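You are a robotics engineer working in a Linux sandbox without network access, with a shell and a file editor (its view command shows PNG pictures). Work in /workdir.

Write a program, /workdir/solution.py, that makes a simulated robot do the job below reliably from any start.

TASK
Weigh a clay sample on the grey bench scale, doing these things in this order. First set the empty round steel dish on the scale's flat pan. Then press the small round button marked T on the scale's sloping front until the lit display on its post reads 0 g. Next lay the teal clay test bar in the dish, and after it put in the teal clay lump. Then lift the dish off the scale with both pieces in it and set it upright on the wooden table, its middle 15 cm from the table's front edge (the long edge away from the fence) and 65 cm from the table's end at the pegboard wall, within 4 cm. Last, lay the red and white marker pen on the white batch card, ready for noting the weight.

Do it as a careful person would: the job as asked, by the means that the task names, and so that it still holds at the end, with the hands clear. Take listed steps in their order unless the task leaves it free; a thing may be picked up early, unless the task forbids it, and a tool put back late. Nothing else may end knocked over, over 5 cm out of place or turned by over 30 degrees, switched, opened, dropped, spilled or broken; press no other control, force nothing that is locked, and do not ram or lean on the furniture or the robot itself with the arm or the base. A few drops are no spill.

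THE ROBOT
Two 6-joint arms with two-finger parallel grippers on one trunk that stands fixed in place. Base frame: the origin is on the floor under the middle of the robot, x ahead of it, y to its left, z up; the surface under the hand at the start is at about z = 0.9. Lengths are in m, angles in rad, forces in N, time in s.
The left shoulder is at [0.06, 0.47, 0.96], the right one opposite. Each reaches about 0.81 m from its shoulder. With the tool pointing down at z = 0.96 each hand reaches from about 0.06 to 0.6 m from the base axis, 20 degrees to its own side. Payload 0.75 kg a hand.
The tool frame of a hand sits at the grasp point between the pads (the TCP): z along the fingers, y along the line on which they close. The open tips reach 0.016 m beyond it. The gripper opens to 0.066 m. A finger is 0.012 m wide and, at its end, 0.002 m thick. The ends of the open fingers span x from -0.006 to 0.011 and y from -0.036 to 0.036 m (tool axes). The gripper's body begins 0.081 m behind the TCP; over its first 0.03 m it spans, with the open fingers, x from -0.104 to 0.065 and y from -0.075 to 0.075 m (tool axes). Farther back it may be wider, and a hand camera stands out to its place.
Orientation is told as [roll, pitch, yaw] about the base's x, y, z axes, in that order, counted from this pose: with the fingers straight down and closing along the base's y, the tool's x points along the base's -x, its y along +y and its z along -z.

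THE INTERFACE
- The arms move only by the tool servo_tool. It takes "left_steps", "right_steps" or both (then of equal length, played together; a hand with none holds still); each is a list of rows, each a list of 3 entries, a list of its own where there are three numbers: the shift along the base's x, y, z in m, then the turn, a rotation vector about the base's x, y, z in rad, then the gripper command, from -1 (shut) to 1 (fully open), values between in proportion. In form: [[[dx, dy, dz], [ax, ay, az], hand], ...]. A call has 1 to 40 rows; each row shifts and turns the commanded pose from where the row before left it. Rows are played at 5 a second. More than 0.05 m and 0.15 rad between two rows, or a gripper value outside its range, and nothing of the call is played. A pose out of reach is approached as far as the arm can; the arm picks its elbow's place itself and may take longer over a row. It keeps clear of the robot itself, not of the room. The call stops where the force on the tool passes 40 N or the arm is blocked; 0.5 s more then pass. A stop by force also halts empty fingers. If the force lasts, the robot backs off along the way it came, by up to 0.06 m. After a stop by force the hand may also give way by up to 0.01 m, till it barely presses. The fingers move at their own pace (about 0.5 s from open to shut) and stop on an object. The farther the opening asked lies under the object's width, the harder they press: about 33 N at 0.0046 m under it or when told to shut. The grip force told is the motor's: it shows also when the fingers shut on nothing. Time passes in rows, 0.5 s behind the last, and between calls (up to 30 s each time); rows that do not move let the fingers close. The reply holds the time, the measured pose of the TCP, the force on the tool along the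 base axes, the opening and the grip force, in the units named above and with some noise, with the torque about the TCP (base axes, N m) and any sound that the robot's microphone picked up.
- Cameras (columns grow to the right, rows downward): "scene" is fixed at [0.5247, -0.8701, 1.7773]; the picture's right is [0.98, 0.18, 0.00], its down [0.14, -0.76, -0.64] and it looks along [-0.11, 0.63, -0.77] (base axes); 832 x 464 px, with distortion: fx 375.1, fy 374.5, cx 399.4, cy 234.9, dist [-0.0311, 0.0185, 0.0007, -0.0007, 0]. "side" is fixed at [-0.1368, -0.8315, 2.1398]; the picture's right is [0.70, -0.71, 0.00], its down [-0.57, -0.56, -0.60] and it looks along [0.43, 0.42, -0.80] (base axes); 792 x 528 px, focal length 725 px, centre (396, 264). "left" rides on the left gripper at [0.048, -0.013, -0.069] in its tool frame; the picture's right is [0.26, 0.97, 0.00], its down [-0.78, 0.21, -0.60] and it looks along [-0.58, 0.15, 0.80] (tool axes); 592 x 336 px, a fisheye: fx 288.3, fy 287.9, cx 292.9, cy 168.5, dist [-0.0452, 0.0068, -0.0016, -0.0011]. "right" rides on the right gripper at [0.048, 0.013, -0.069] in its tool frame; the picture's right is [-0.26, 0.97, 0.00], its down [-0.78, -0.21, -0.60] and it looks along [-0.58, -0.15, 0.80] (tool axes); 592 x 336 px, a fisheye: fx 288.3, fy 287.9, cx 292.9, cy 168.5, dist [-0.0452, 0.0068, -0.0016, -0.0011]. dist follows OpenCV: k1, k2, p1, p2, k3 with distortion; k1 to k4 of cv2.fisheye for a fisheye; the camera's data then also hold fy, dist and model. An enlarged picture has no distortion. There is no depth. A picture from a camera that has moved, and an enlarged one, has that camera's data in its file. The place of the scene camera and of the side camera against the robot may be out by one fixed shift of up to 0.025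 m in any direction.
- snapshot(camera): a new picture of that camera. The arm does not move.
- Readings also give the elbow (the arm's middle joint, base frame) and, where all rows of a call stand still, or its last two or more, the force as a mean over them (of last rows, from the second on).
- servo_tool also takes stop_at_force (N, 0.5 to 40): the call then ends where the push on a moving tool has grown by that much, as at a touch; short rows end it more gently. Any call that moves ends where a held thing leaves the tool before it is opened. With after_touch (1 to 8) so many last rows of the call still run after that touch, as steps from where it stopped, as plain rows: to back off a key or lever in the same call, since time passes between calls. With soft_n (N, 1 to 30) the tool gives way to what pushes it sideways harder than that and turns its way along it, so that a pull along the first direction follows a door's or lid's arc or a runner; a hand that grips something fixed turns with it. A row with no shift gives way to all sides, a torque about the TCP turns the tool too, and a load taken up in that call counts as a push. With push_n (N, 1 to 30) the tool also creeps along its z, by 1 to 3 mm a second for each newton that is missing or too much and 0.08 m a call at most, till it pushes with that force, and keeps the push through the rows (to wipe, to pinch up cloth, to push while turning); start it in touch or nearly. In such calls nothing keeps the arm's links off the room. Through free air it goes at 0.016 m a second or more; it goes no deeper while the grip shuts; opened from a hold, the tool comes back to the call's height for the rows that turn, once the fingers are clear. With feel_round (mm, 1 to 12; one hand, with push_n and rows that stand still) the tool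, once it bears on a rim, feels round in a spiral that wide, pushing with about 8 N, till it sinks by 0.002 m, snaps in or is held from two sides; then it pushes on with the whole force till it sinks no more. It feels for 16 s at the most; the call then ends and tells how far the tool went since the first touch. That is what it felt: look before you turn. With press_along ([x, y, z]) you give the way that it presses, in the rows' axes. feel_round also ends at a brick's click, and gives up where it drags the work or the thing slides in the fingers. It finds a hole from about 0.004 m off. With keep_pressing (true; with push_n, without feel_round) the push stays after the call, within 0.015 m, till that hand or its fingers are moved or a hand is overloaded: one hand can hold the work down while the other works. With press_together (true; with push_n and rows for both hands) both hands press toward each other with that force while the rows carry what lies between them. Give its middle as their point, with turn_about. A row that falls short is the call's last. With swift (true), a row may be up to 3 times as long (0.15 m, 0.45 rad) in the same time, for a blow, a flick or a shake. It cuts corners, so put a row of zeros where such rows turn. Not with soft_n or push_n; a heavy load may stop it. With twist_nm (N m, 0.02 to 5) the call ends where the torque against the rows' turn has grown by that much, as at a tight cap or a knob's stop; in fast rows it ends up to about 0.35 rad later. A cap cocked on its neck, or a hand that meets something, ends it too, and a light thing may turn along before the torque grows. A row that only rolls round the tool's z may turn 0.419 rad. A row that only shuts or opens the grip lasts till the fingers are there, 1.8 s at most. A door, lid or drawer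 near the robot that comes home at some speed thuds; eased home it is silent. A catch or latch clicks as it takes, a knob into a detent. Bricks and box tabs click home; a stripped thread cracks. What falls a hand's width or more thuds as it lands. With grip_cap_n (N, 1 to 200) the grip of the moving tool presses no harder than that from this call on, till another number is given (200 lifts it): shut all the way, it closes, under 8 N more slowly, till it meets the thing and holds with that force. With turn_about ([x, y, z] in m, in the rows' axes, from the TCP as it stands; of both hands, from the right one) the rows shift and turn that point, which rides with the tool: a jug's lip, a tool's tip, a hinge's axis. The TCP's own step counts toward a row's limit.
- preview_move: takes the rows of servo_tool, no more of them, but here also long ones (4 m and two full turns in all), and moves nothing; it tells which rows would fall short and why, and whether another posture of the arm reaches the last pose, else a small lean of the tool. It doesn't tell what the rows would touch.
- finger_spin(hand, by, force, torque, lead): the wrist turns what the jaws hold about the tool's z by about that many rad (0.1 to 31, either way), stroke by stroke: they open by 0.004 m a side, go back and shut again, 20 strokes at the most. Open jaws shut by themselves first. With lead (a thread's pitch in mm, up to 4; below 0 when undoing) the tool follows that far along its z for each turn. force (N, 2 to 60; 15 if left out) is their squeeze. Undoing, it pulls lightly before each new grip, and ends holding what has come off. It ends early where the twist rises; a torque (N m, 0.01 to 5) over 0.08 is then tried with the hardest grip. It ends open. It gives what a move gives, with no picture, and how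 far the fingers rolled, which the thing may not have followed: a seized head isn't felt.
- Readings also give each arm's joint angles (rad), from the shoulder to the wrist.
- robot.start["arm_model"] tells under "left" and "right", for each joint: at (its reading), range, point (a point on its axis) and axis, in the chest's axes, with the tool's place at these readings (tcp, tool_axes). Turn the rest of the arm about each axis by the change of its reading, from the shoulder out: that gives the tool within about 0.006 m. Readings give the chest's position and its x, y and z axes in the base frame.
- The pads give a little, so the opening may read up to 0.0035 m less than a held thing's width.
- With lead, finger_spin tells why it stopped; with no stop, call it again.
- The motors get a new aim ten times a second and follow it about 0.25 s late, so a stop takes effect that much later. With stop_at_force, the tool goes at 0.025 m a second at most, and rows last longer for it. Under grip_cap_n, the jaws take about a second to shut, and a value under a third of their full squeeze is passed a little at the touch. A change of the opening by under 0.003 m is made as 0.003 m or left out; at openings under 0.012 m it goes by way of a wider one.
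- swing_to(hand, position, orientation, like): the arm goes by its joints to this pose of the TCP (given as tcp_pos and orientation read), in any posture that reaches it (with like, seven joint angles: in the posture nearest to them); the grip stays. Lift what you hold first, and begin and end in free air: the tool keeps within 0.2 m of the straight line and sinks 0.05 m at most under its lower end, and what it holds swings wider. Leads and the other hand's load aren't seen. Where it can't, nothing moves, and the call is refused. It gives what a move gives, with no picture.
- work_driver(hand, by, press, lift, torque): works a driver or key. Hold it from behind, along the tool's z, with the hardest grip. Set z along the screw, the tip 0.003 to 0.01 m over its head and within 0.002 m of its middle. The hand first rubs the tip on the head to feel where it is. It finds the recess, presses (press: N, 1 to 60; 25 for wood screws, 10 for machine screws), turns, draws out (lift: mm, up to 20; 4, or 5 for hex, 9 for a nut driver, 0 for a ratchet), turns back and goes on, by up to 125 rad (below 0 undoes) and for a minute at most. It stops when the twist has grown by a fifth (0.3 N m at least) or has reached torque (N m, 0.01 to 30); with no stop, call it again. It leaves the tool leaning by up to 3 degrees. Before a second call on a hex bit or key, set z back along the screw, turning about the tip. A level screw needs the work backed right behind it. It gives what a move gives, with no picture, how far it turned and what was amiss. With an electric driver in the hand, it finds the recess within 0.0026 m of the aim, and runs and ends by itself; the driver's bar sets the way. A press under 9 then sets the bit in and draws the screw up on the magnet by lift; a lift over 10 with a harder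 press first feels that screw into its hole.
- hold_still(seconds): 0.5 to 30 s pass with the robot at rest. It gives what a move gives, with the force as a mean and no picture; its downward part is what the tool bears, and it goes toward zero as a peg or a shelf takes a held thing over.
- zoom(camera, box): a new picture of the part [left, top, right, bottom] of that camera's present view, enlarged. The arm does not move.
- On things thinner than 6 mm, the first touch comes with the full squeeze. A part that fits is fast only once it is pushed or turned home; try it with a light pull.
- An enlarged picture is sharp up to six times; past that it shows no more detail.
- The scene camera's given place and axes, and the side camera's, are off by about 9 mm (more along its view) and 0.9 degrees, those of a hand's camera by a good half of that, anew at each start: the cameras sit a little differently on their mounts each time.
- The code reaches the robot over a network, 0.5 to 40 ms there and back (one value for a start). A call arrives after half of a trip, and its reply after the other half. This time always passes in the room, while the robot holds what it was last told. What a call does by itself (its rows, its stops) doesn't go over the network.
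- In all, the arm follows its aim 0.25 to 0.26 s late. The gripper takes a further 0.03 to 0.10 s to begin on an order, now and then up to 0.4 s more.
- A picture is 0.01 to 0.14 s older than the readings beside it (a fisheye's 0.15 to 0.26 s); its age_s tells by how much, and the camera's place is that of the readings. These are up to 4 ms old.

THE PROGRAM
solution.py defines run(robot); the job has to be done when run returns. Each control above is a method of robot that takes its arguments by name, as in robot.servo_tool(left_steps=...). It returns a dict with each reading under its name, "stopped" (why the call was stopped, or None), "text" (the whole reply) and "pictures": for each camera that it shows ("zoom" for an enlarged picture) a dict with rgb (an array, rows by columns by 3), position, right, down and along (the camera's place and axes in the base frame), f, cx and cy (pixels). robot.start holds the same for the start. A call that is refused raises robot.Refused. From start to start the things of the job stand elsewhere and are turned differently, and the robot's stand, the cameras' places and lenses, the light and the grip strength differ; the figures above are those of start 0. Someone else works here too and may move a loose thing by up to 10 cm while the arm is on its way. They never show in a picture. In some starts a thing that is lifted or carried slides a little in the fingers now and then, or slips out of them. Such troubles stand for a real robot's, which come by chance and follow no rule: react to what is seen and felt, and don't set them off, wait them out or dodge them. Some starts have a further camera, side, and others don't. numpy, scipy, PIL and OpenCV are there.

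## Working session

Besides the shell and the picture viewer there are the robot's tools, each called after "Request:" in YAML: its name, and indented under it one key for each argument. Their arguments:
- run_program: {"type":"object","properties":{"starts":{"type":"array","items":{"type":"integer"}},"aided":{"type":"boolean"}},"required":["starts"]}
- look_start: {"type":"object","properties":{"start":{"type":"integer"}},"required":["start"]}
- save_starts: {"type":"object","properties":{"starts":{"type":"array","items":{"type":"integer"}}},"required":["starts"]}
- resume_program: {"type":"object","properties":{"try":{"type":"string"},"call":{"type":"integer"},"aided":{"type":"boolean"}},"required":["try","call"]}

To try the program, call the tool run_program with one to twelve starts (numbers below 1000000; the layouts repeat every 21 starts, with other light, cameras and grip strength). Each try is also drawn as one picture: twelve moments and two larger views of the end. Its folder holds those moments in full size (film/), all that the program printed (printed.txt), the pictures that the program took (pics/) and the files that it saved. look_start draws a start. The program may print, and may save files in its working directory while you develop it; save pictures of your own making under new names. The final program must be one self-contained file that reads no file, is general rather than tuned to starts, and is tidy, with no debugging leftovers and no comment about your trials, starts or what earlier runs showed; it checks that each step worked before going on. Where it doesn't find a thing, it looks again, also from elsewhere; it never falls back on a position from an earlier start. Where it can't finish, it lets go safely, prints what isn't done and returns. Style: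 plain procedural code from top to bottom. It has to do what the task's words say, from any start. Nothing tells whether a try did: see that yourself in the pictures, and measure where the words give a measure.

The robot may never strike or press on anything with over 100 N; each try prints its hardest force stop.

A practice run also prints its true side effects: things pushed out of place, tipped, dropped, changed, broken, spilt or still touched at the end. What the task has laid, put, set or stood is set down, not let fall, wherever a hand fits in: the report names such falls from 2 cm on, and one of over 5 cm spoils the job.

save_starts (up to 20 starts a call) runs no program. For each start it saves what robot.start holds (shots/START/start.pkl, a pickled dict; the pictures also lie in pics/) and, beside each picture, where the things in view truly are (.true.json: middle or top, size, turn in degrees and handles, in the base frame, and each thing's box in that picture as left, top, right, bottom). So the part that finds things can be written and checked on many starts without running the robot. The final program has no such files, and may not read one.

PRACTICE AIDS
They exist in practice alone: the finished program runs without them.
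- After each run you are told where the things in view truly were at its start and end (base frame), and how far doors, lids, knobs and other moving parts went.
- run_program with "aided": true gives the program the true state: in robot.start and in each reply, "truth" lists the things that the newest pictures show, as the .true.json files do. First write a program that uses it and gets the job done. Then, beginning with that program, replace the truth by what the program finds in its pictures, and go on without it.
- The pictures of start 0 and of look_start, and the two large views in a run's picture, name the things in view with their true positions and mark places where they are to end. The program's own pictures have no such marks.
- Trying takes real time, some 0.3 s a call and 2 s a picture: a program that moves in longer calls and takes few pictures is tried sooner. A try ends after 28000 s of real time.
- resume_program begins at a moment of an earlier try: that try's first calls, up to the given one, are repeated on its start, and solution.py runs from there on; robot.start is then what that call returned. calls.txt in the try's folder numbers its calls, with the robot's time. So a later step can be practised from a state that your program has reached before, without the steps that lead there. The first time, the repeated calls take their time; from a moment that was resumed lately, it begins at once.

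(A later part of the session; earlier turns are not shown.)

```bash
cd /workdir/dev; ls; wc -l parts/*; cat build.sh rec.py
```

```text
D.pkl
_w.py
build.sh
common.py
core.py
e1.py
e1b.py
ed.py
elib.py
exp1.py
exp2.py
exp3.py
fit.pkl
kin.py
layouts.pkl
lin.pkl
mkexp.py
parts
parts_v1
rec.py
reg.py
sh.py
t1.py
t10.py
t11.py
t12.py
t13.py
t14.py
t15.py
t16.py
t17.py
t18.py
t19.py
t2.py
t20.py
t21.py
t22.py
t23.py
t24.py
t25.py
t26.py
t27.py
t28.py
t29.py
t3.py
t30.py
t31.py
t4.py
t40.py
t41.py
t42.py
t43.py
t44.py
t45.py
t46.py
t47.py
t48.py
t49.py
t5.py
t50.py
t6.py
t7.py
t8.py
t9.py
   29 parts/00_head.py
   81 parts/10_kin.py
   85 parts/20_cam.py
   58 parts/22_edges.py
   69 parts/25_scale.py
  206 parts/30_cal.py
  165 parts/50_clear.py
  264 parts/55_find.py
  136 parts/60_move.py
  123 parts/70_survey.py
  258 parts/80_plan.py
  183 parts/85_act.py
   91 parts/90_job.py
 1748 total
#!/bin/bash
cd /workdir/dev; cat parts/[0-9]*.py > core.py
if [ -n "$1" ]; then cat core.py "$@" > ../solution.py; fi


# ---- development only
import pickle, time, sys, traceback
np.set_printoptions(precision=4,suppress=True,linewidth=200)
TRUE_NAMES=dict(bar='clay test bar',lump='clay lump',pen='marker pen',card='batch card',dish='steel parts dish')
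class Recorder:
    def __init__(self, robot):
        self.robot=robot; self.start=robot.start; self.Refused=robot.Refused; self.log=[('start',{},self.slim(robot.start))]; self.notes=[]; self.truth={}; self.worlds=[]; self.t0=time.time()
    def slim(self,r):
        r=dict(r); r.pop('text',None)
        r['pictures']={k:dict(p,rgb=cv2.imencode('.png',p['rgb'])[1]) for k,p in r.get('pictures',{}).items()}
        return r
    def note(self,*a): self.notes.append('%3d %4.0fs '%(len(self.log)-1,time.time()-self.t0)+' '.join(str(x) for x in a))
    def __getattr__(self,name):
        def call(**kw):
            r=getattr(self.robot,name)(**kw); self.log.append((name,kw,self.slim(r)))
            for t in r.get('truth',[]) or []: self.truth[t['name']]=t
            if r.get('stopped'): self.note('STOPPED',r['stopped'])
            for k,v in r.items():
                if 'reach' in k or 'sound' in k or 'heard' in k: self.note('!!',k,v)
            return r
        return call
    def save(self):
        pickle.dump(self.log,open('log.pkl','wb')); open('notes.txt','w').write('\n'.join(self.notes)+'\n'); pickle.dump(self.worlds,open('worlds.pkl','wb'))
def _trace(fn,describe):
    inner=globals()[fn]
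    def outer(world,*a,**k):
        R=world['robot']; n=len(R.log)-1
        if fn in('find','is_held','find_button','display_reads_zero','choose_move'): R.worlds.append((n,fn,[x for x in a if isinstance(x,(str,float,np.ndarray)) and np.size(x)<10],{key:(dict(v) if isinstance(v,dict) else v) for key,v in world.items() if key not in('robot','reply','fixed')}))
        out=inner(world,*a,**k)
        try: R.note(fn,'(from %d)'%n,describe(world,out,*a,**k))
        except Exception as e: R.note(fn,'describe failed',repr(e))
        return out
    outer.__name__=fn; globals()[fn]=outer
def _find(w,out,name,pictures,near=None,radius=0):
    t=w['robot'].truth.get(TRUE_NAMES[name])
    err='' if not t or not out else 'err mm %s'%np.round((w[name][:2]-t['centre'][:2])*1000,1)+(' yaw %.0f'%((np.degrees(w[name][3])-t['yaw']+90)%180-90) if name!='dish' else '')
    return '%s %s %s'%(name,w[name],err)+(' TRUE %s yaw %s tilt %s'%(t['centre'],t['yaw'],t.get('tilt')) if t else '')
def _move(w,out,name,*a):
    if out is None: return name+' NONE'
    hand,grip,o,t=out
    return '%s %s tilt %.0f roll %d tcp %s stretch %.3f/%.3f from %s to %s'%(name,hand,np.degrees(np.arccos(-grip['axes'][2,2])),grip['axes'][1,1]<0,grip['tcp'],*[reach(w,hand,*grip_pose(grip,p))[2] for p in (o,t)],o,t)
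def _err(w,out,hand,tcp,axes,*a):
    p,f=true_pose(w,hand); return '%s off mm %s deg %s force %s'%(out,np.round((p-tcp)*1000,1),np.round(np.degrees(turn_vector(f@axes.T)),1),np.round(w['reply'][hand+'_force'],1))
_trace('find',_find); _trace('choose_move',_move); _trace('settle',_err); _trace('press_on',_err); _trace('travel',_err)
_trace('is_held',lambda w,out,hand,*a:'%s width %.4f'%(out,w['reply'][hand+'_width']))
_trace('set_fingers',lambda w,out,hand,opening,**k:'%.3f -> %.4f force %.1f'%(opening,w['reply'][hand+'_width'],w['reply'][hand+'_gripper_force']))
_trace('look_round',lambda w,out:'scale %s front %s end %s clutter %s'%(w['scale'],w.get('front'),w['end'],np.array(w['clutter'])))
for _n in ('find_button','display_reads_zero'):
    if _n in globals(): _trace(_n,lambda w,out,*a:out)
_run=run
def run(robot):
    robot=Recorder(robot)
    try: _run(robot)
    except Exception: print(traceback.format_exc()[-900:])
    finally: robot.save()
```

```bash
cd /workdir/dev; cat parts/00_head.py parts/10_kin.py parts/20_cam.py
```

```text
"""Weighs a clay sample on the bench scale, then lays the marker pen on the batch card."""
import itertools

import cv2
import numpy as np
from scipy.spatial.transform import Rotation

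# ---------------------------------------------------------------- sizes of the things (m)

TABLE_Z, TABLE_DEPTH, TABLE_LENGTH = 0.9, 0.73, 1.6
FRAME_GAP, FRAME_TOP = 0.045, 1.07  # the metal frame that stands past the table's free end
GOAL_FROM_FRONT, GOAL_FROM_END = 0.15, 0.65
OPEN = 0.066

# The scale's own frame lies on the table under the middle of the pan; x runs towards the post.
PAN_TOP = 0.105
SCALE_BOXES = [((-0.2, -0.159, 0.0), (0.13, 0.159, PAN_TOP)),
               ((0.128, -0.015, 0.0), (0.158, 0.015, 0.33)),
               ((0.124, -0.09, 0.322), (0.16, 0.09, 0.42))]
BUTTON = np.array([-0.165, -0.06, 0.066])
BUTTON_AXIS = np.array([0.51, 0.0, -0.86])
DISPLAY = np.array([0.126, 0.0, 0.377])

THINGS = ("dish", "bar", "lump", "pen", "card")
DISH_HEIGHT, DISH_RIM, DISH_FOOT = 0.042, 0.0735, 0.065
DISH_FLOOR, DISH_SLOPE = 0.0135, 0.34  # the height at which things lie in it, and its wall's lean
HALF_SIZE = {"bar": np.array([0.05, 0.015, 0.0125]), "lump": np.array([0.022, 0.019, 0.014]),
             "pen": np.array([0.0675, 0.009, 0.009]), "card": np.array([0.0635, 0.038, 0.001])}

# ---------------------------------------------------------------- arm kinematics

SHOULDER = {"left": np.array([0.06, 0.47, 0.96]), "right": np.array([0.06, -0.47, 0.96])}
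JOINT_SIGN = {"left": np.array([-1.0, 1, 1, -1, 1, -1]), "right": np.ones(6)}
UPPER_ARM, UPPER_BEND, FOREARM, TOOL_LENGTH = 0.3059, 0.1974, 0.300, 0.200
JOINT_LOW = np.array([-1.6, -1.75, 0.035, -2.95, 0.25, -2.95])
JOINT_HIGH = np.array([1.6, 1.19, 2.9, 2.95, 2.13, 2.95])
WRIST_REACH = 0.599
DOWN = np.diag([-1.0, 1.0, -1.0])
UP = np.array([0.0, 0.0, 1.0])
YAWS = np.radians(np.arange(0, 360, 15))
RING = np.stack([np.cos(YAWS), np.sin(YAWS), 0 * YAWS], 1)


def unit(v):
    return v / (np.linalg.norm(v, axis=-1, keepdims=True) + 1e-12)


def turn(vector):
    """Rotation matrices from rotation vectors."""
    vector = np.asarray(vector, float)
    return Rotation.from_rotvec(vector.reshape(-1, 3)).as_matrix().reshape(vector.shape + (3,))


def turn_vector(matrix):
    return Rotation.from_matrix(matrix).as_rotvec()


def about(axis, angle):
    """Rotation matrices about the x (0), y (1) or z (2) axis."""
    matrix = np.zeros(np.shape(angle) + (3, 3))
    i, j = (axis + 1) % 3, (axis + 2) % 3
    matrix[..., axis, axis] = 1
    matrix[..., i, i] = matrix[..., j, j] = np.cos(angle)
    matrix[..., j, i] = np.sin(angle)
    matrix[..., i, j] = -np.sin(angle)
    return matrix


def rotate(matrix, vector):
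    return np.einsum("...ij,...j->...i", matrix, vector)


def arm_pose(hand, q):
    """TCP, tool axes and elbow for joint angles (any leading shape)."""
    waist = about(2, q[..., 0])
    elbow = SHOULDER[hand] + UPPER_ARM * (waist @ about(1, q[..., 1] + UPPER_BEND))[..., 2]
    forearm = waist @ about(1, q[..., 1] + q[..., 2])
    axes = forearm @ about(2, q[..., 3]) @ about(1, q[..., 4]) @ about(2, q[..., 5])
    return elbow + FOREARM * forearm[..., 2] + TOOL_LENGTH * axes[..., 2], axes, elbow


def arm_joints(hand, tcp, axes):
    """Elbow-up joint angles for tool poses, and the length from shoulder to wrist."""
    wrist = tcp - TOOL_LENGTH * axes[..., 2] - SHOULDER[hand]
    stretch = np.linalg.norm(wrist, axis=-1)
    d = np.clip(stretch, 0.05, UPPER_ARM + FOREARM - 1e-4)
    waist = np.arctan2(wrist[..., 1], wrist[..., 0])
    line = np.arctan2(np.hypot(wrist[..., 0], wrist[..., 1]), wrist[..., 2])
    upper = line - np.arccos((UPPER_ARM ** 2 + d * d - FOREARM ** 2) / (2 * UPPER_ARM * d))
    fore = line + np.arccos((FOREARM ** 2 + d * d - UPPER_ARM ** 2) / (2 * FOREARM * d))
    m = np.swapaxes(about(2, waist) @ about(1, fore), -1, -2) @ axes
    q = np.stack([waist, upper - UPPER_BEND, fore - upper + UPPER_BEND,
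                  np.arctan2(m[..., 1, 2], m[..., 0, 2]), np.arccos(np.clip(m[..., 2, 2], -1, 1)),
                  np.arctan2(m[..., 2, 1], -m[..., 2, 0])], -1)
    return q, stretch


def read_joints(reply, hand):
    """The motors' angles, by way of the tool's reading, which is steadier than their own."""
    told = np.array(reply[hand + "_joint angles"])[[0, 1, 3, 4, 5, 6]] * JOINT_SIGN[hand]
    axes = Rotation.from_euler("xyz", reply[hand + "_orientation"]).as_matrix() @ DOWN
    q, _ = arm_joints(hand, np.array(reply[hand + "_tcp_pos"]), axes)
    return q if np.abs(q - told).max() < 0.05 else told


def tool_axes(heading, tilt, roll):
    """Fingers down, their tips tilted towards the heading, then rolled about the tool's z."""
    return about(2, heading) @ about(1, -np.asarray(tilt, float)) @ DOWN @ about(2, roll)


# ---------------------------------------------------------------- pictures

def camera_axes(picture):
    return np.stack([picture["right"], picture["down"], picture["along"]], 1)


def placed(picture, position, axes):
    return dict(picture, position=position, right=axes[:, 0], down=axes[:, 1], along=axes[:, 2])


def project(picture, points):
    """Pixel indices (column, row) of points; those behind the camera fall far outside."""
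    x, y, z = np.moveaxis((points - picture["position"]) @ camera_axes(picture), -1, 0)
    if picture.get("model") == "fisheye":
        r = np.hypot(x, y) + 1e-12
        angle = np.arctan2(r, z)
        k, s = picture["dist"], angle * angle
        gain = angle * (1 + s * (k[0] + s * (k[1] + s * (k[2] + s * k[3])))) / r
        a, b, ahead = x * gain, y * gain, angle < 1.08
    else:
        a, b = x / np.maximum(z, 1e-3), y / np.maximum(z, 1e-3)
        s = a * a + b * b
        ahead = (z > 0.01) & (s < 4)
        if "dist" in picture:
            k1, k2, p1, p2, k3 = picture["dist"]
            gain = 1 + s * (k1 + s * (k2 + s * k3))
            a, b = (a * gain + 2 * p1 * a * b + p2 * (s + 2 * a * a),
                    b * gain + 2 * p2 * a * b + p1 * (s + 2 * b * b))
    pixels = np.stack([picture["cx"] - 0.5 + picture["f"] * a,
                       picture["cy"] - 0.5 + picture.get("fy", picture["f"]) * b], -1)
    return np.where(ahead[..., None], pixels, -9999.0)


def in_picture(picture, pixels, border=2):
    rows, columns = picture["rgb"].shape[:2]
    return ((pixels >= border) & (pixels <= [columns - 1 - border, rows - 1 - border])).all(-1)


def sample(image, pixels):
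    """Bilinear look-up of an image at pixels of any leading shape; zero outside."""
    flat = pixels.reshape(-1, 2).astype(np.float32)
    padded = np.zeros((-(-len(flat) // 1024) * 1024, 2), np.float32)
    padded[:len(flat)] = flat
    values = cv2.remap(image, padded.reshape(-1, 1024, 2), None, cv2.INTER_LINEAR)
    values = values.reshape((-1,) + image.shape[2:])[:len(flat)]
    return values.reshape(pixels.shape[:-1] + image.shape[2:])


def plane_grid(low, high, step, z):
    """Points of a level plane; rows run along x and columns along y."""
    x, y = np.meshgrid(np.arange(low[0], high[0], step), np.arange(low[1], high[1], step), indexing="ij")
    return np.stack([x, y, np.full_like(x, z)], -1)


def top_view(picture, grid):
    """The picture as it falls on a plane grid, smoothed where it is finer than the grid."""
    middle = grid[len(grid) // 2, grid.shape[1] // 2]
    distance = min(np.linalg.norm(middle - picture["position"]), 1.5 * (picture["position"][2] - middle[2]))
    pixels_per_cell = picture["f"] * (grid[1, 0, 0] - grid[0, 0, 0]) / max(distance, 0.05)
    image = cv2.GaussianBlur(picture["rgb"].astype(np.float32), (0, 0), np.clip(0.35 * pixels_per_cell, 0.3, 2.5))
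    return sample(image, project(picture, grid))


def hit_plane(origin, rays, z):
    return origin + rays * ((z - origin[..., 2:]) / np.minimum(rays[..., 2:], -0.02))


def chroma(image):
    """Two colour measures that do not depend on brightness: red over blue, and purple over green."""
    level = np.log(image.astype(np.float32) + 6)
    return np.stack([level[..., 0] - level[..., 2], level[..., 0] + level[..., 2] - 2 * level[..., 1]], -1)


def disc(diameter):
    return cv2.getStructuringElement(cv2.MORPH_ELLIPSE, (diameter, diameter))


def grown(mask, diameter):
    return cv2.dilate(mask.astype(np.uint8), disc(diameter)) > 0


def shrunk(mask, diameter):
    return cv2.erode(mask.astype(np.uint8), disc(diameter)) > 0
```

```bash
cd /workdir/dev; cat parts/22_edges.py parts/25_scale.py parts/30_cal.py
```

```text
def edge_field(picture, blur):
    """The edges of a picture as vectors of at most unit length, at twice their normal's angle."""
    key = ("edges", blur)
    if key not in picture["cache"]:
        level = cv2.GaussianBlur(np.log(picture["rgb"].astype(np.float32) + 20), (0, 0), 0.9)
        gy, gx = np.gradient(level, axis=(0, 1))
        field = np.dstack([(gx * gx - gy * gy).mean(-1), (2 * gx * gy).mean(-1)])
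        field /= np.linalg.norm(field, axis=-1, keepdims=True) + 0.03 ** 2
        picture["cache"][key] = cv2.GaussianBlur(field, (0, 0), blur)
    return picture["cache"][key]


def edge_fit(picture, points, tangents, blur):
    """How well each point of an outline lies on an edge that runs its way (-1 to 1)."""
    pixels = project(picture, points)
    dx, dy = np.moveaxis(unit(project(picture, points + 1e-3 * tangents) - pixels), -1, 0)
    field = sample(edge_field(picture, blur), pixels)
    return field[..., 0] * (dy * dy - dx * dx) - field[..., 1] * 2 * dx * dy


def outline(lines, spacing):
    """Evenly spaced points and their tangents along polylines."""
    points, tangents = [], []
    for line in lines:
        for a, b in zip(np.array(line[:-1], float), np.array(line[1:], float)):
            count = max(int(np.linalg.norm(b - a) / spacing), 2)
            points += list(a + (np.arange(count)[:, None] + 0.5) / count * (b - a))
            tangents += [unit(b - a)] * count
    return np.array(points), np.array(tangents)


def rectangle(x0, x1, y0, y1, z):
    return [(x0, y0, z), (x1, y0, z), (x1, y1, z), (x0, y1, z), (x0, y0, z)]


def box_lines(low, high):
    bottom, top = [rectangle(low[0], high[0], low[1], high[1], z) for z in (low[2], high[2])]
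    return [bottom, top] + list(zip(bottom[:4], top[:4]))


def posed(poses, points):
    """Points of a thing's own frame for many poses (x, y, z, yaw) of that thing."""
    return poses[..., None, :3] + points @ np.swapaxes(about(2, poses[..., 3]), -1, -2)


def pose_grid(*ranges):
    return np.stack(np.meshgrid(*ranges, indexing="ij"), -1).reshape(-1, len(ranges))


def best_near(score, pose, steps, rounds):
    """Climbs to the best score of many poses at once, on ever finer grids round a pose."""
    for _ in range(rounds):
        poses = pose + pose_grid(*[np.arange(-2, 3) * step if step else [0.0] for step in steps])
        scores = score(poses)
        pose, steps = poses[scores.argmax()], np.array(steps) * 0.6
    return pose, scores.max()


def to_scale(scale, points):
    return (points - [scale[0], scale[1], TABLE_Z]) @ about(2, scale[2])


def from_scale(scale, points):
    return np.asarray(points) @ about(2, scale[2]).T + [scale[0], scale[1], TABLE_Z]


def hidden_by_scale(eye, points, scale, margin):
    """Which points the scale, grown by a margin, hides from the eye."""
    eye = to_scale(scale, eye).astype(np.float32)
    inverse = 1 / (to_scale(scale, points).astype(np.float32) - eye + np.float32(1e-9))
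    hidden = np.zeros(points.shape[:-1], bool)
    for low, high in SCALE_BOXES:
        enter, leave = np.float32(0), np.float32(1)
        for k in range(3):
            a, b = [inverse[..., k] * np.float32(side - eye[k]) for side in (low[k] - margin, high[k] + margin)]
            enter, leave = np.maximum(enter, np.minimum(a, b)), np.minimum(leave, np.maximum(a, b))
        hidden |= enter < leave
    return hidden



def scale_outline(eye):
    """The scale's edges, in its own frame, that can be seen from an eye in that frame."""
    lines = [rectangle(-0.114, 0.114, -0.159, 0.159, 0.101), rectangle(-0.2, 0.13, -0.151, 0.151, 0.012),
             [(-0.2, -0.151, 0.035), (-0.2, 0.151, 0.035)]]
    lines += [[(-0.2, y, 0.035), (-0.122, y, 0.08)] for y in (-0.151, 0.151)]
    lines += box_lines((0.126, -0.088, 0.324), (0.159, 0.088, 0.415))
    aside = 0.013 * np.cross(UP, unit((eye - [0.143, 0, 0]) * [1, 1, 0]))
    lines += [[np.array([0.143, 0, z]) + side * aside for z in (0.11, 0.3)] for side in (-1, 1)]
    points, tangents = outline(lines, 0.02)
    origin = (0, 0, 0)
    seen = ~hidden_by_scale(from_scale(origin, eye), from_scale(origin, points), origin, -0.012)
    return points[seen], tangents[seen]


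def scale_score(pictures, scale, blur):
    """A function that scores poses of the scale near a given one."""
    outlines = [scale_outline(to_scale(scale, p["position"])) for p in pictures]

    def score(poses):
        return np.mean([edge_fit(p, posed(poses, points), posed(poses * [0, 0, 0, 1], tangents), blur).mean(-1)
                        for p, (points, tangents) in zip(pictures, outlines)], 0)
    return score


def refine_scale(pictures, scale, step):
    """The pose (x, y, yaw) of the scale near a guess, and how well it fits."""
    pose = np.array([scale[0], scale[1], TABLE_Z, scale[2]])
    for blur, size in ((3.0, step), (1.2, step / 3)):
        pose, fit = best_near(scale_score(pictures, scale, blur), pose, [size, size, 0, 3 * size], 3)
    return pose[[0, 1, 3]], fit


def search_scale(picture):
    """The best pose of the scale anywhere on the table in one picture, and how well it fits."""
    blur = max(0.006 * picture["f"] / np.linalg.norm(picture["position"] - [0.55, 0, 1.0]), 1.5)
    found = []
    for y in np.arange(-0.6, 0.6, 0.2):
        score = scale_score([picture], (0.6, y + 0.1, 0), blur)
        poses = pose_grid(np.arange(0.33, 0.85, 0.0125), np.arange(y, y + 0.2, 0.0125), [TABLE_Z],
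                          np.radians(np.arange(-24, 25, 8)))
        scores = score(poses)
        found += [(scores[k], poses[k, [0, 1, 3]]) for k in np.argsort(-scores)[:3]]
    found.sort(key=lambda f: -f[0])
    return max((refine_scale([picture], scale, 0.008) for _, scale in found[:5]), key=lambda f: f[1])


# ---------------------------------------------------------------- calibration on the wood's grain
# Each hand picture is matched to the grain that the fixed cameras see. One fit then gives the
# true places of the fixed cameras, the zero offsets of the joints and the hand cameras' mounts.

MAP_LOW, MAP_STEP = np.array([0.1, -1.1]), 0.002
TABLE_MAP = plane_grid(MAP_LOW, (1.1, 1.1), MAP_STEP, TABLE_Z)
GRAIN_BANDS = [(2.0, 10.0), (0.9, 5.0)]
CALIBRATION = {"scene": slice(0, 6), "side": slice(6, 12), "left": slice(12, 24), "right": slice(24, 36)}
FIXED_SPREAD = [0.015] * 3 + [0.012] * 3
ARM_SPREAD = [0.012] * 3 + [0.035] * 3 + [0.0007] * 3 + [0.006] * 3
FINGER_TIP = np.array([0.003, 0.0, 0.016])
CALIBRATION_SPREAD = np.array(FIXED_SPREAD * 2 + ARM_SPREAD * 2)


def corrected(picture, calibration):
    """The picture with its camera where the calibration says that it truly was."""
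    name, (position, axes) = picture["camera"], picture["told"]
    c = calibration[CALIBRATION[name]]
    if name in SHOULDER:
        tcp, tool, _ = arm_pose(name, np.stack([picture["joints"], picture["joints"] + c[:6]]))
        from_tip = tool[0].T @ (position - tcp[0]) + c[6:9] - FINGER_TIP
        position = tcp[1] + tool[1] @ (FINGER_TIP + turn(c[9:]) @ from_tip)
        return placed(picture, position, tool[1] @ turn(c[9:]) @ tool[0].T @ axes)
    return placed(picture, position + c[:3], turn(c[3:]) @ axes)


def mount_shift(pictures):
    """How far a hand camera sits from its told place, by the outline of the open fingers in its pictures."""
    tcp, tool, _ = arm_pose(pictures[0]["camera"], pictures[0]["joints"])
    position, axes = pictures[0]["told"]
    camera = placed(pictures[0], tool.T @ (position - tcp), tool.T @ axes)
    level = np.log(np.percentile([p["rgb"].mean(-1) for p in pictures], 70, 0) + 20).astype(np.float32)
    near = np.sign(camera["position"][1]) * OPEN / 2
    points, tangents = outline([[(back, y, -0.02), (-0.0011, y, 0.016), (0.0085, y, 0.016), (front, y, -0.02)]
                                for y, back, front in ((near, -0.0051, 0.0227), (-near, -0.0089, 0.0205))], 0.002)
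    outward = np.cross(tangents, [0, 1, 0])

    def contrast(shifts, gap):
        outside, inside = [sample(level, project(camera, points + side * gap * outward - shifts[:, None]))
                           for side in (1, -1)]
        return np.tanh(outside - inside).mean(-1)

    shifts = pose_grid(*[np.arange(-0.016, 0.0161, 0.002)] * 3)
    shift = shifts[contrast(shifts, 0.003).argmax()]
    for gap in (0.002, 0.0012, 0.0006):
        shift, _ = best_near(lambda s: contrast(s, gap), shift, [gap] * 3, 4)
    return shift


def wood_colour(view, region):
    """Chroma and brightness of the wood: the commonest warm colour in a region of a top view."""
    colour, level = chroma(view[region]), view[region].mean(-1)
    warm = (level > 60) & (colour[:, 0] > 0.15)
    if warm.sum() < 500:
        return None
    warm &= colour[:, 0] > np.percentile(colour[warm, 0], 75) - 0.12
    return np.median(colour[warm], 0), np.median(level[warm])


def wood_mask(view, wood):
    """Bare table in a top view, knots and cracks included."""
    off = np.abs(chroma(cv2.GaussianBlur(view, (0, 0), 1.0)) - wood[0])
    mask = (off[..., 0] < 0.14) & (off[..., 1] < 0.09) & (view.mean(-1) > 0.45 * wood[1])
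    return shrunk(grown(shrunk(mask, 3), 17), 21)


def grain(view, mask, band):
    """Band-passed brightness of even contrast, zero outside the mask."""
    weight = mask.astype(np.float32)

    def smooth(values, sigma):
        return cv2.GaussianBlur(values * weight, (0, 0), sigma) / (cv2.GaussianBlur(weight, (0, 0), sigma) + 1e-4)

    level = np.log(view.mean(-1) + 6)
    detail = smooth(level, band[0]) - smooth(level, band[1])
    return detail / np.sqrt(smooth(detail * detail, 12) + 1e-4) * weight


def table_wood(picture, scale, reach):
    """Top view of the table from a picture, and its mask of bare wood within reach of the camera."""
    view = top_view(picture, TABLE_MAP)
    near = np.linalg.norm(TABLE_MAP[..., :2] - picture["position"][:2], axis=-1) < reach
    near &= (view.max(-1) > 0) & ~hidden_by_scale(picture["position"], TABLE_MAP, scale, 0.02)
    wood = wood_colour(view, near & (np.abs(TABLE_MAP[..., 0] - 0.6) < 0.3) & (np.abs(TABLE_MAP[..., 1]) < 0.7))
    picture["cache"]["wood"] = wood
    return view, near & (wood_mask(view, wood) if wood else False)


def grain_map(picture, scale):
    """Per band: grain, its slopes along x and y, and where it is valid."""
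    view, mask = table_wood(picture, scale, 3.0)
    layers = [grain(view, mask, band) for band in GRAIN_BANDS]
    return [np.dstack([g, *np.gradient(g, MAP_STEP), shrunk(mask, 3)]).astype(np.float32) for g in layers]


def grain_rays(picture, scale):
    """Rays from a hand camera to bare wood, and the grain (per band) that each one sees."""
    view, mask = table_wood(picture, scale, min(0.5, 3 * (picture["position"][2] - TABLE_Z)))
    if mask.sum() < 3000:
        return None
    cells = tuple(np.random.default_rng(0).permutation(np.argwhere(mask))[:9000].T)
    return TABLE_MAP[cells] - picture["position"], [grain(view, mask, band)[cells] for band in GRAIN_BANDS]


def on_map(layer, points):
    return sample(layer, ((points[..., :2] - MAP_LOW) / MAP_STEP)[..., ::-1])


def slide_onto_grain(origin, rays, seen, layer, change, rounds):
    """Improves a camera's shift and turn so that its grain fits the map; gives the correlation too."""
    prior = np.array([0.025] * 3 + [0.06] * 3) ** -2.0
    for _ in range(rounds):
        points = hit_plane(origin + change[:3], rays @ turn(change[3:]).T, TABLE_Z)
        arms = points - origin - change[:3]
        mapped = on_map(layer, points)
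        valid = mapped[:, 3] > 0.99
        if valid.mean() < 0.25:
            return change, 0.0, valid
        error = seen - mapped[:, 0]
        slope = np.c_[mapped[:, 1:3], -(mapped[:, 1:3] * arms[:, :2]).sum(1) / arms[:, 2]]
        jacobian = np.c_[slope, np.cross(arms, slope)]
        weighted = jacobian.T * (valid * 300 / len(rays) / (1 + (error / 0.7) ** 2))
        change = change + np.linalg.solve(weighted @ jacobian + np.diag(prior), 1.5 * weighted @ error - prior * change)
    a, b = seen[valid], mapped[valid, 0]
    return change, a @ b / np.sqrt((a @ a) * (b @ b) + 1e-9), valid


def match_grain(picture, rays, seen, fixed, layers, wide):
    """Pairs of rays, from a hand picture and a fixed one, that meet on the table; or None."""
    origin = picture["position"]
    guesses = [np.zeros(6)]
    if wide:
        angles = np.radians(np.arange(-7.5, 7.6, 1.25))
        turns = np.stack(np.meshgrid(angles, angles, angles), -1).reshape(-1, 3)
        points = hit_plane(origin, np.swapaxes(turn(turns) @ rays[:900].T, 1, 2), TABLE_Z)
        coarse = layers[0][..., 0].copy()
        for shift in [(dx, dy, 0) for dx in (-0.02, 0, 0.02) for dy in (-0.02, 0.02)]:
            score = on_map(coarse, points + shift) @ seen[0][:900]
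            guesses += [np.r_[shift, turns[k]] for k in np.argsort(-score)[:3]]
    tried = []
    for change in guesses:
        for band in (0, 1):
            change, fit, _ = slide_onto_grain(origin, rays[:2500], seen[band][:2500], layers[band], change, 8)
        tried.append((fit, change))
    change = max(tried, key=lambda t: t[0])[1]
    change, fit, valid = slide_onto_grain(origin, rays, seen[1], layers[1], change, 20)
    if fit < 0.55:
        return None
    rays = rays[valid][:40]
    points = hit_plane(origin + change[:3], rays @ turn(change[3:]).T, TABLE_Z)
    return {"pictures": (picture, fixed), "fit": fit,
            "rays": (rays @ camera_axes(picture), (points - fixed["position"]) @ camera_axes(fixed))}


def match_misses(matches, calibration):
    """How far apart (x, y) the paired rays of each match land on the table."""
    cameras = {id(p): p for match in matches for p in match["pictures"]}
    cameras = {key: corrected(p, calibration) for key, p in cameras.items()}
    misses = []
    for match in matches:
        a, b = [hit_plane(cameras[id(p)]["position"], rays @ camera_axes(cameras[id(p)]).T, TABLE_Z)
                for p, rays in zip(match["pictures"], match["rays"])]
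        misses.append((a - b)[:, :2])
    return np.array(misses)


def fit_calibration(matches, calibration, expected):
    """Robust fit of all calibration figures; also gives each match's remaining miss."""
    spread = np.array([0.003, 0.008])
    for tolerance in (0.03, 0.015, 0.008, 0.005, 0.004, 0.004):
        misses = match_misses(matches, calibration)
        size = np.sqrt(((misses * [1, 0.5]) ** 2).sum(-1).mean(-1))
        weight = (1 / (1 + (size / tolerance) ** 2))[:, None, None] / spread
        jacobian = np.stack([((match_misses(matches, calibration + step) - misses) * weight).ravel() / 1e-5
                             for step in 1e-5 * np.eye(len(calibration))], 1)
        prior = CALIBRATION_SPREAD ** -2.0
        slope = jacobian.T @ (misses * weight).ravel() + prior * (calibration - expected)
        calibration = calibration - np.linalg.solve(jacobian.T @ jacobian + np.diag(prior), slope)
    return calibration, size


def calibrate(far_pictures, hand_pictures, scale):
    """The calibration, and how many pictures agree with it for each camera."""
    expected = np.zeros(len(CALIBRATION_SPREAD))
    for hand in {p["camera"] for p in hand_pictures}:
        expected[CALIBRATION[hand]][6:9] = mount_shift([p for p in hand_pictures if p["camera"] == hand])
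    calibration = expected
    agreeing = {name: 0 for name in CALIBRATION}
    for wide in (True, False):
        fixed = [corrected(p, calibration) for p in far_pictures]
        maps = [grain_map(p, scale) for p in fixed]
        matches = []
        for picture in [corrected(p, calibration) for p in hand_pictures]:
            seen = grain_rays(picture, scale)
            if seen:
                matches += [match_grain(picture, *seen, p, layers, wide) for p, layers in zip(fixed, maps)]
        matches = [m for m in matches if m]
        if not matches:
            return calibration, agreeing
        calibration, size = fit_calibration(matches, calibration, expected)
    for name in agreeing:
        agreeing[name] = len({id(m["pictures"][0]) for m, miss in zip(matches, size)
                              if miss < 0.006 and name in [p["camera"] for p in m["pictures"]]})
    return calibration, agreeing
```

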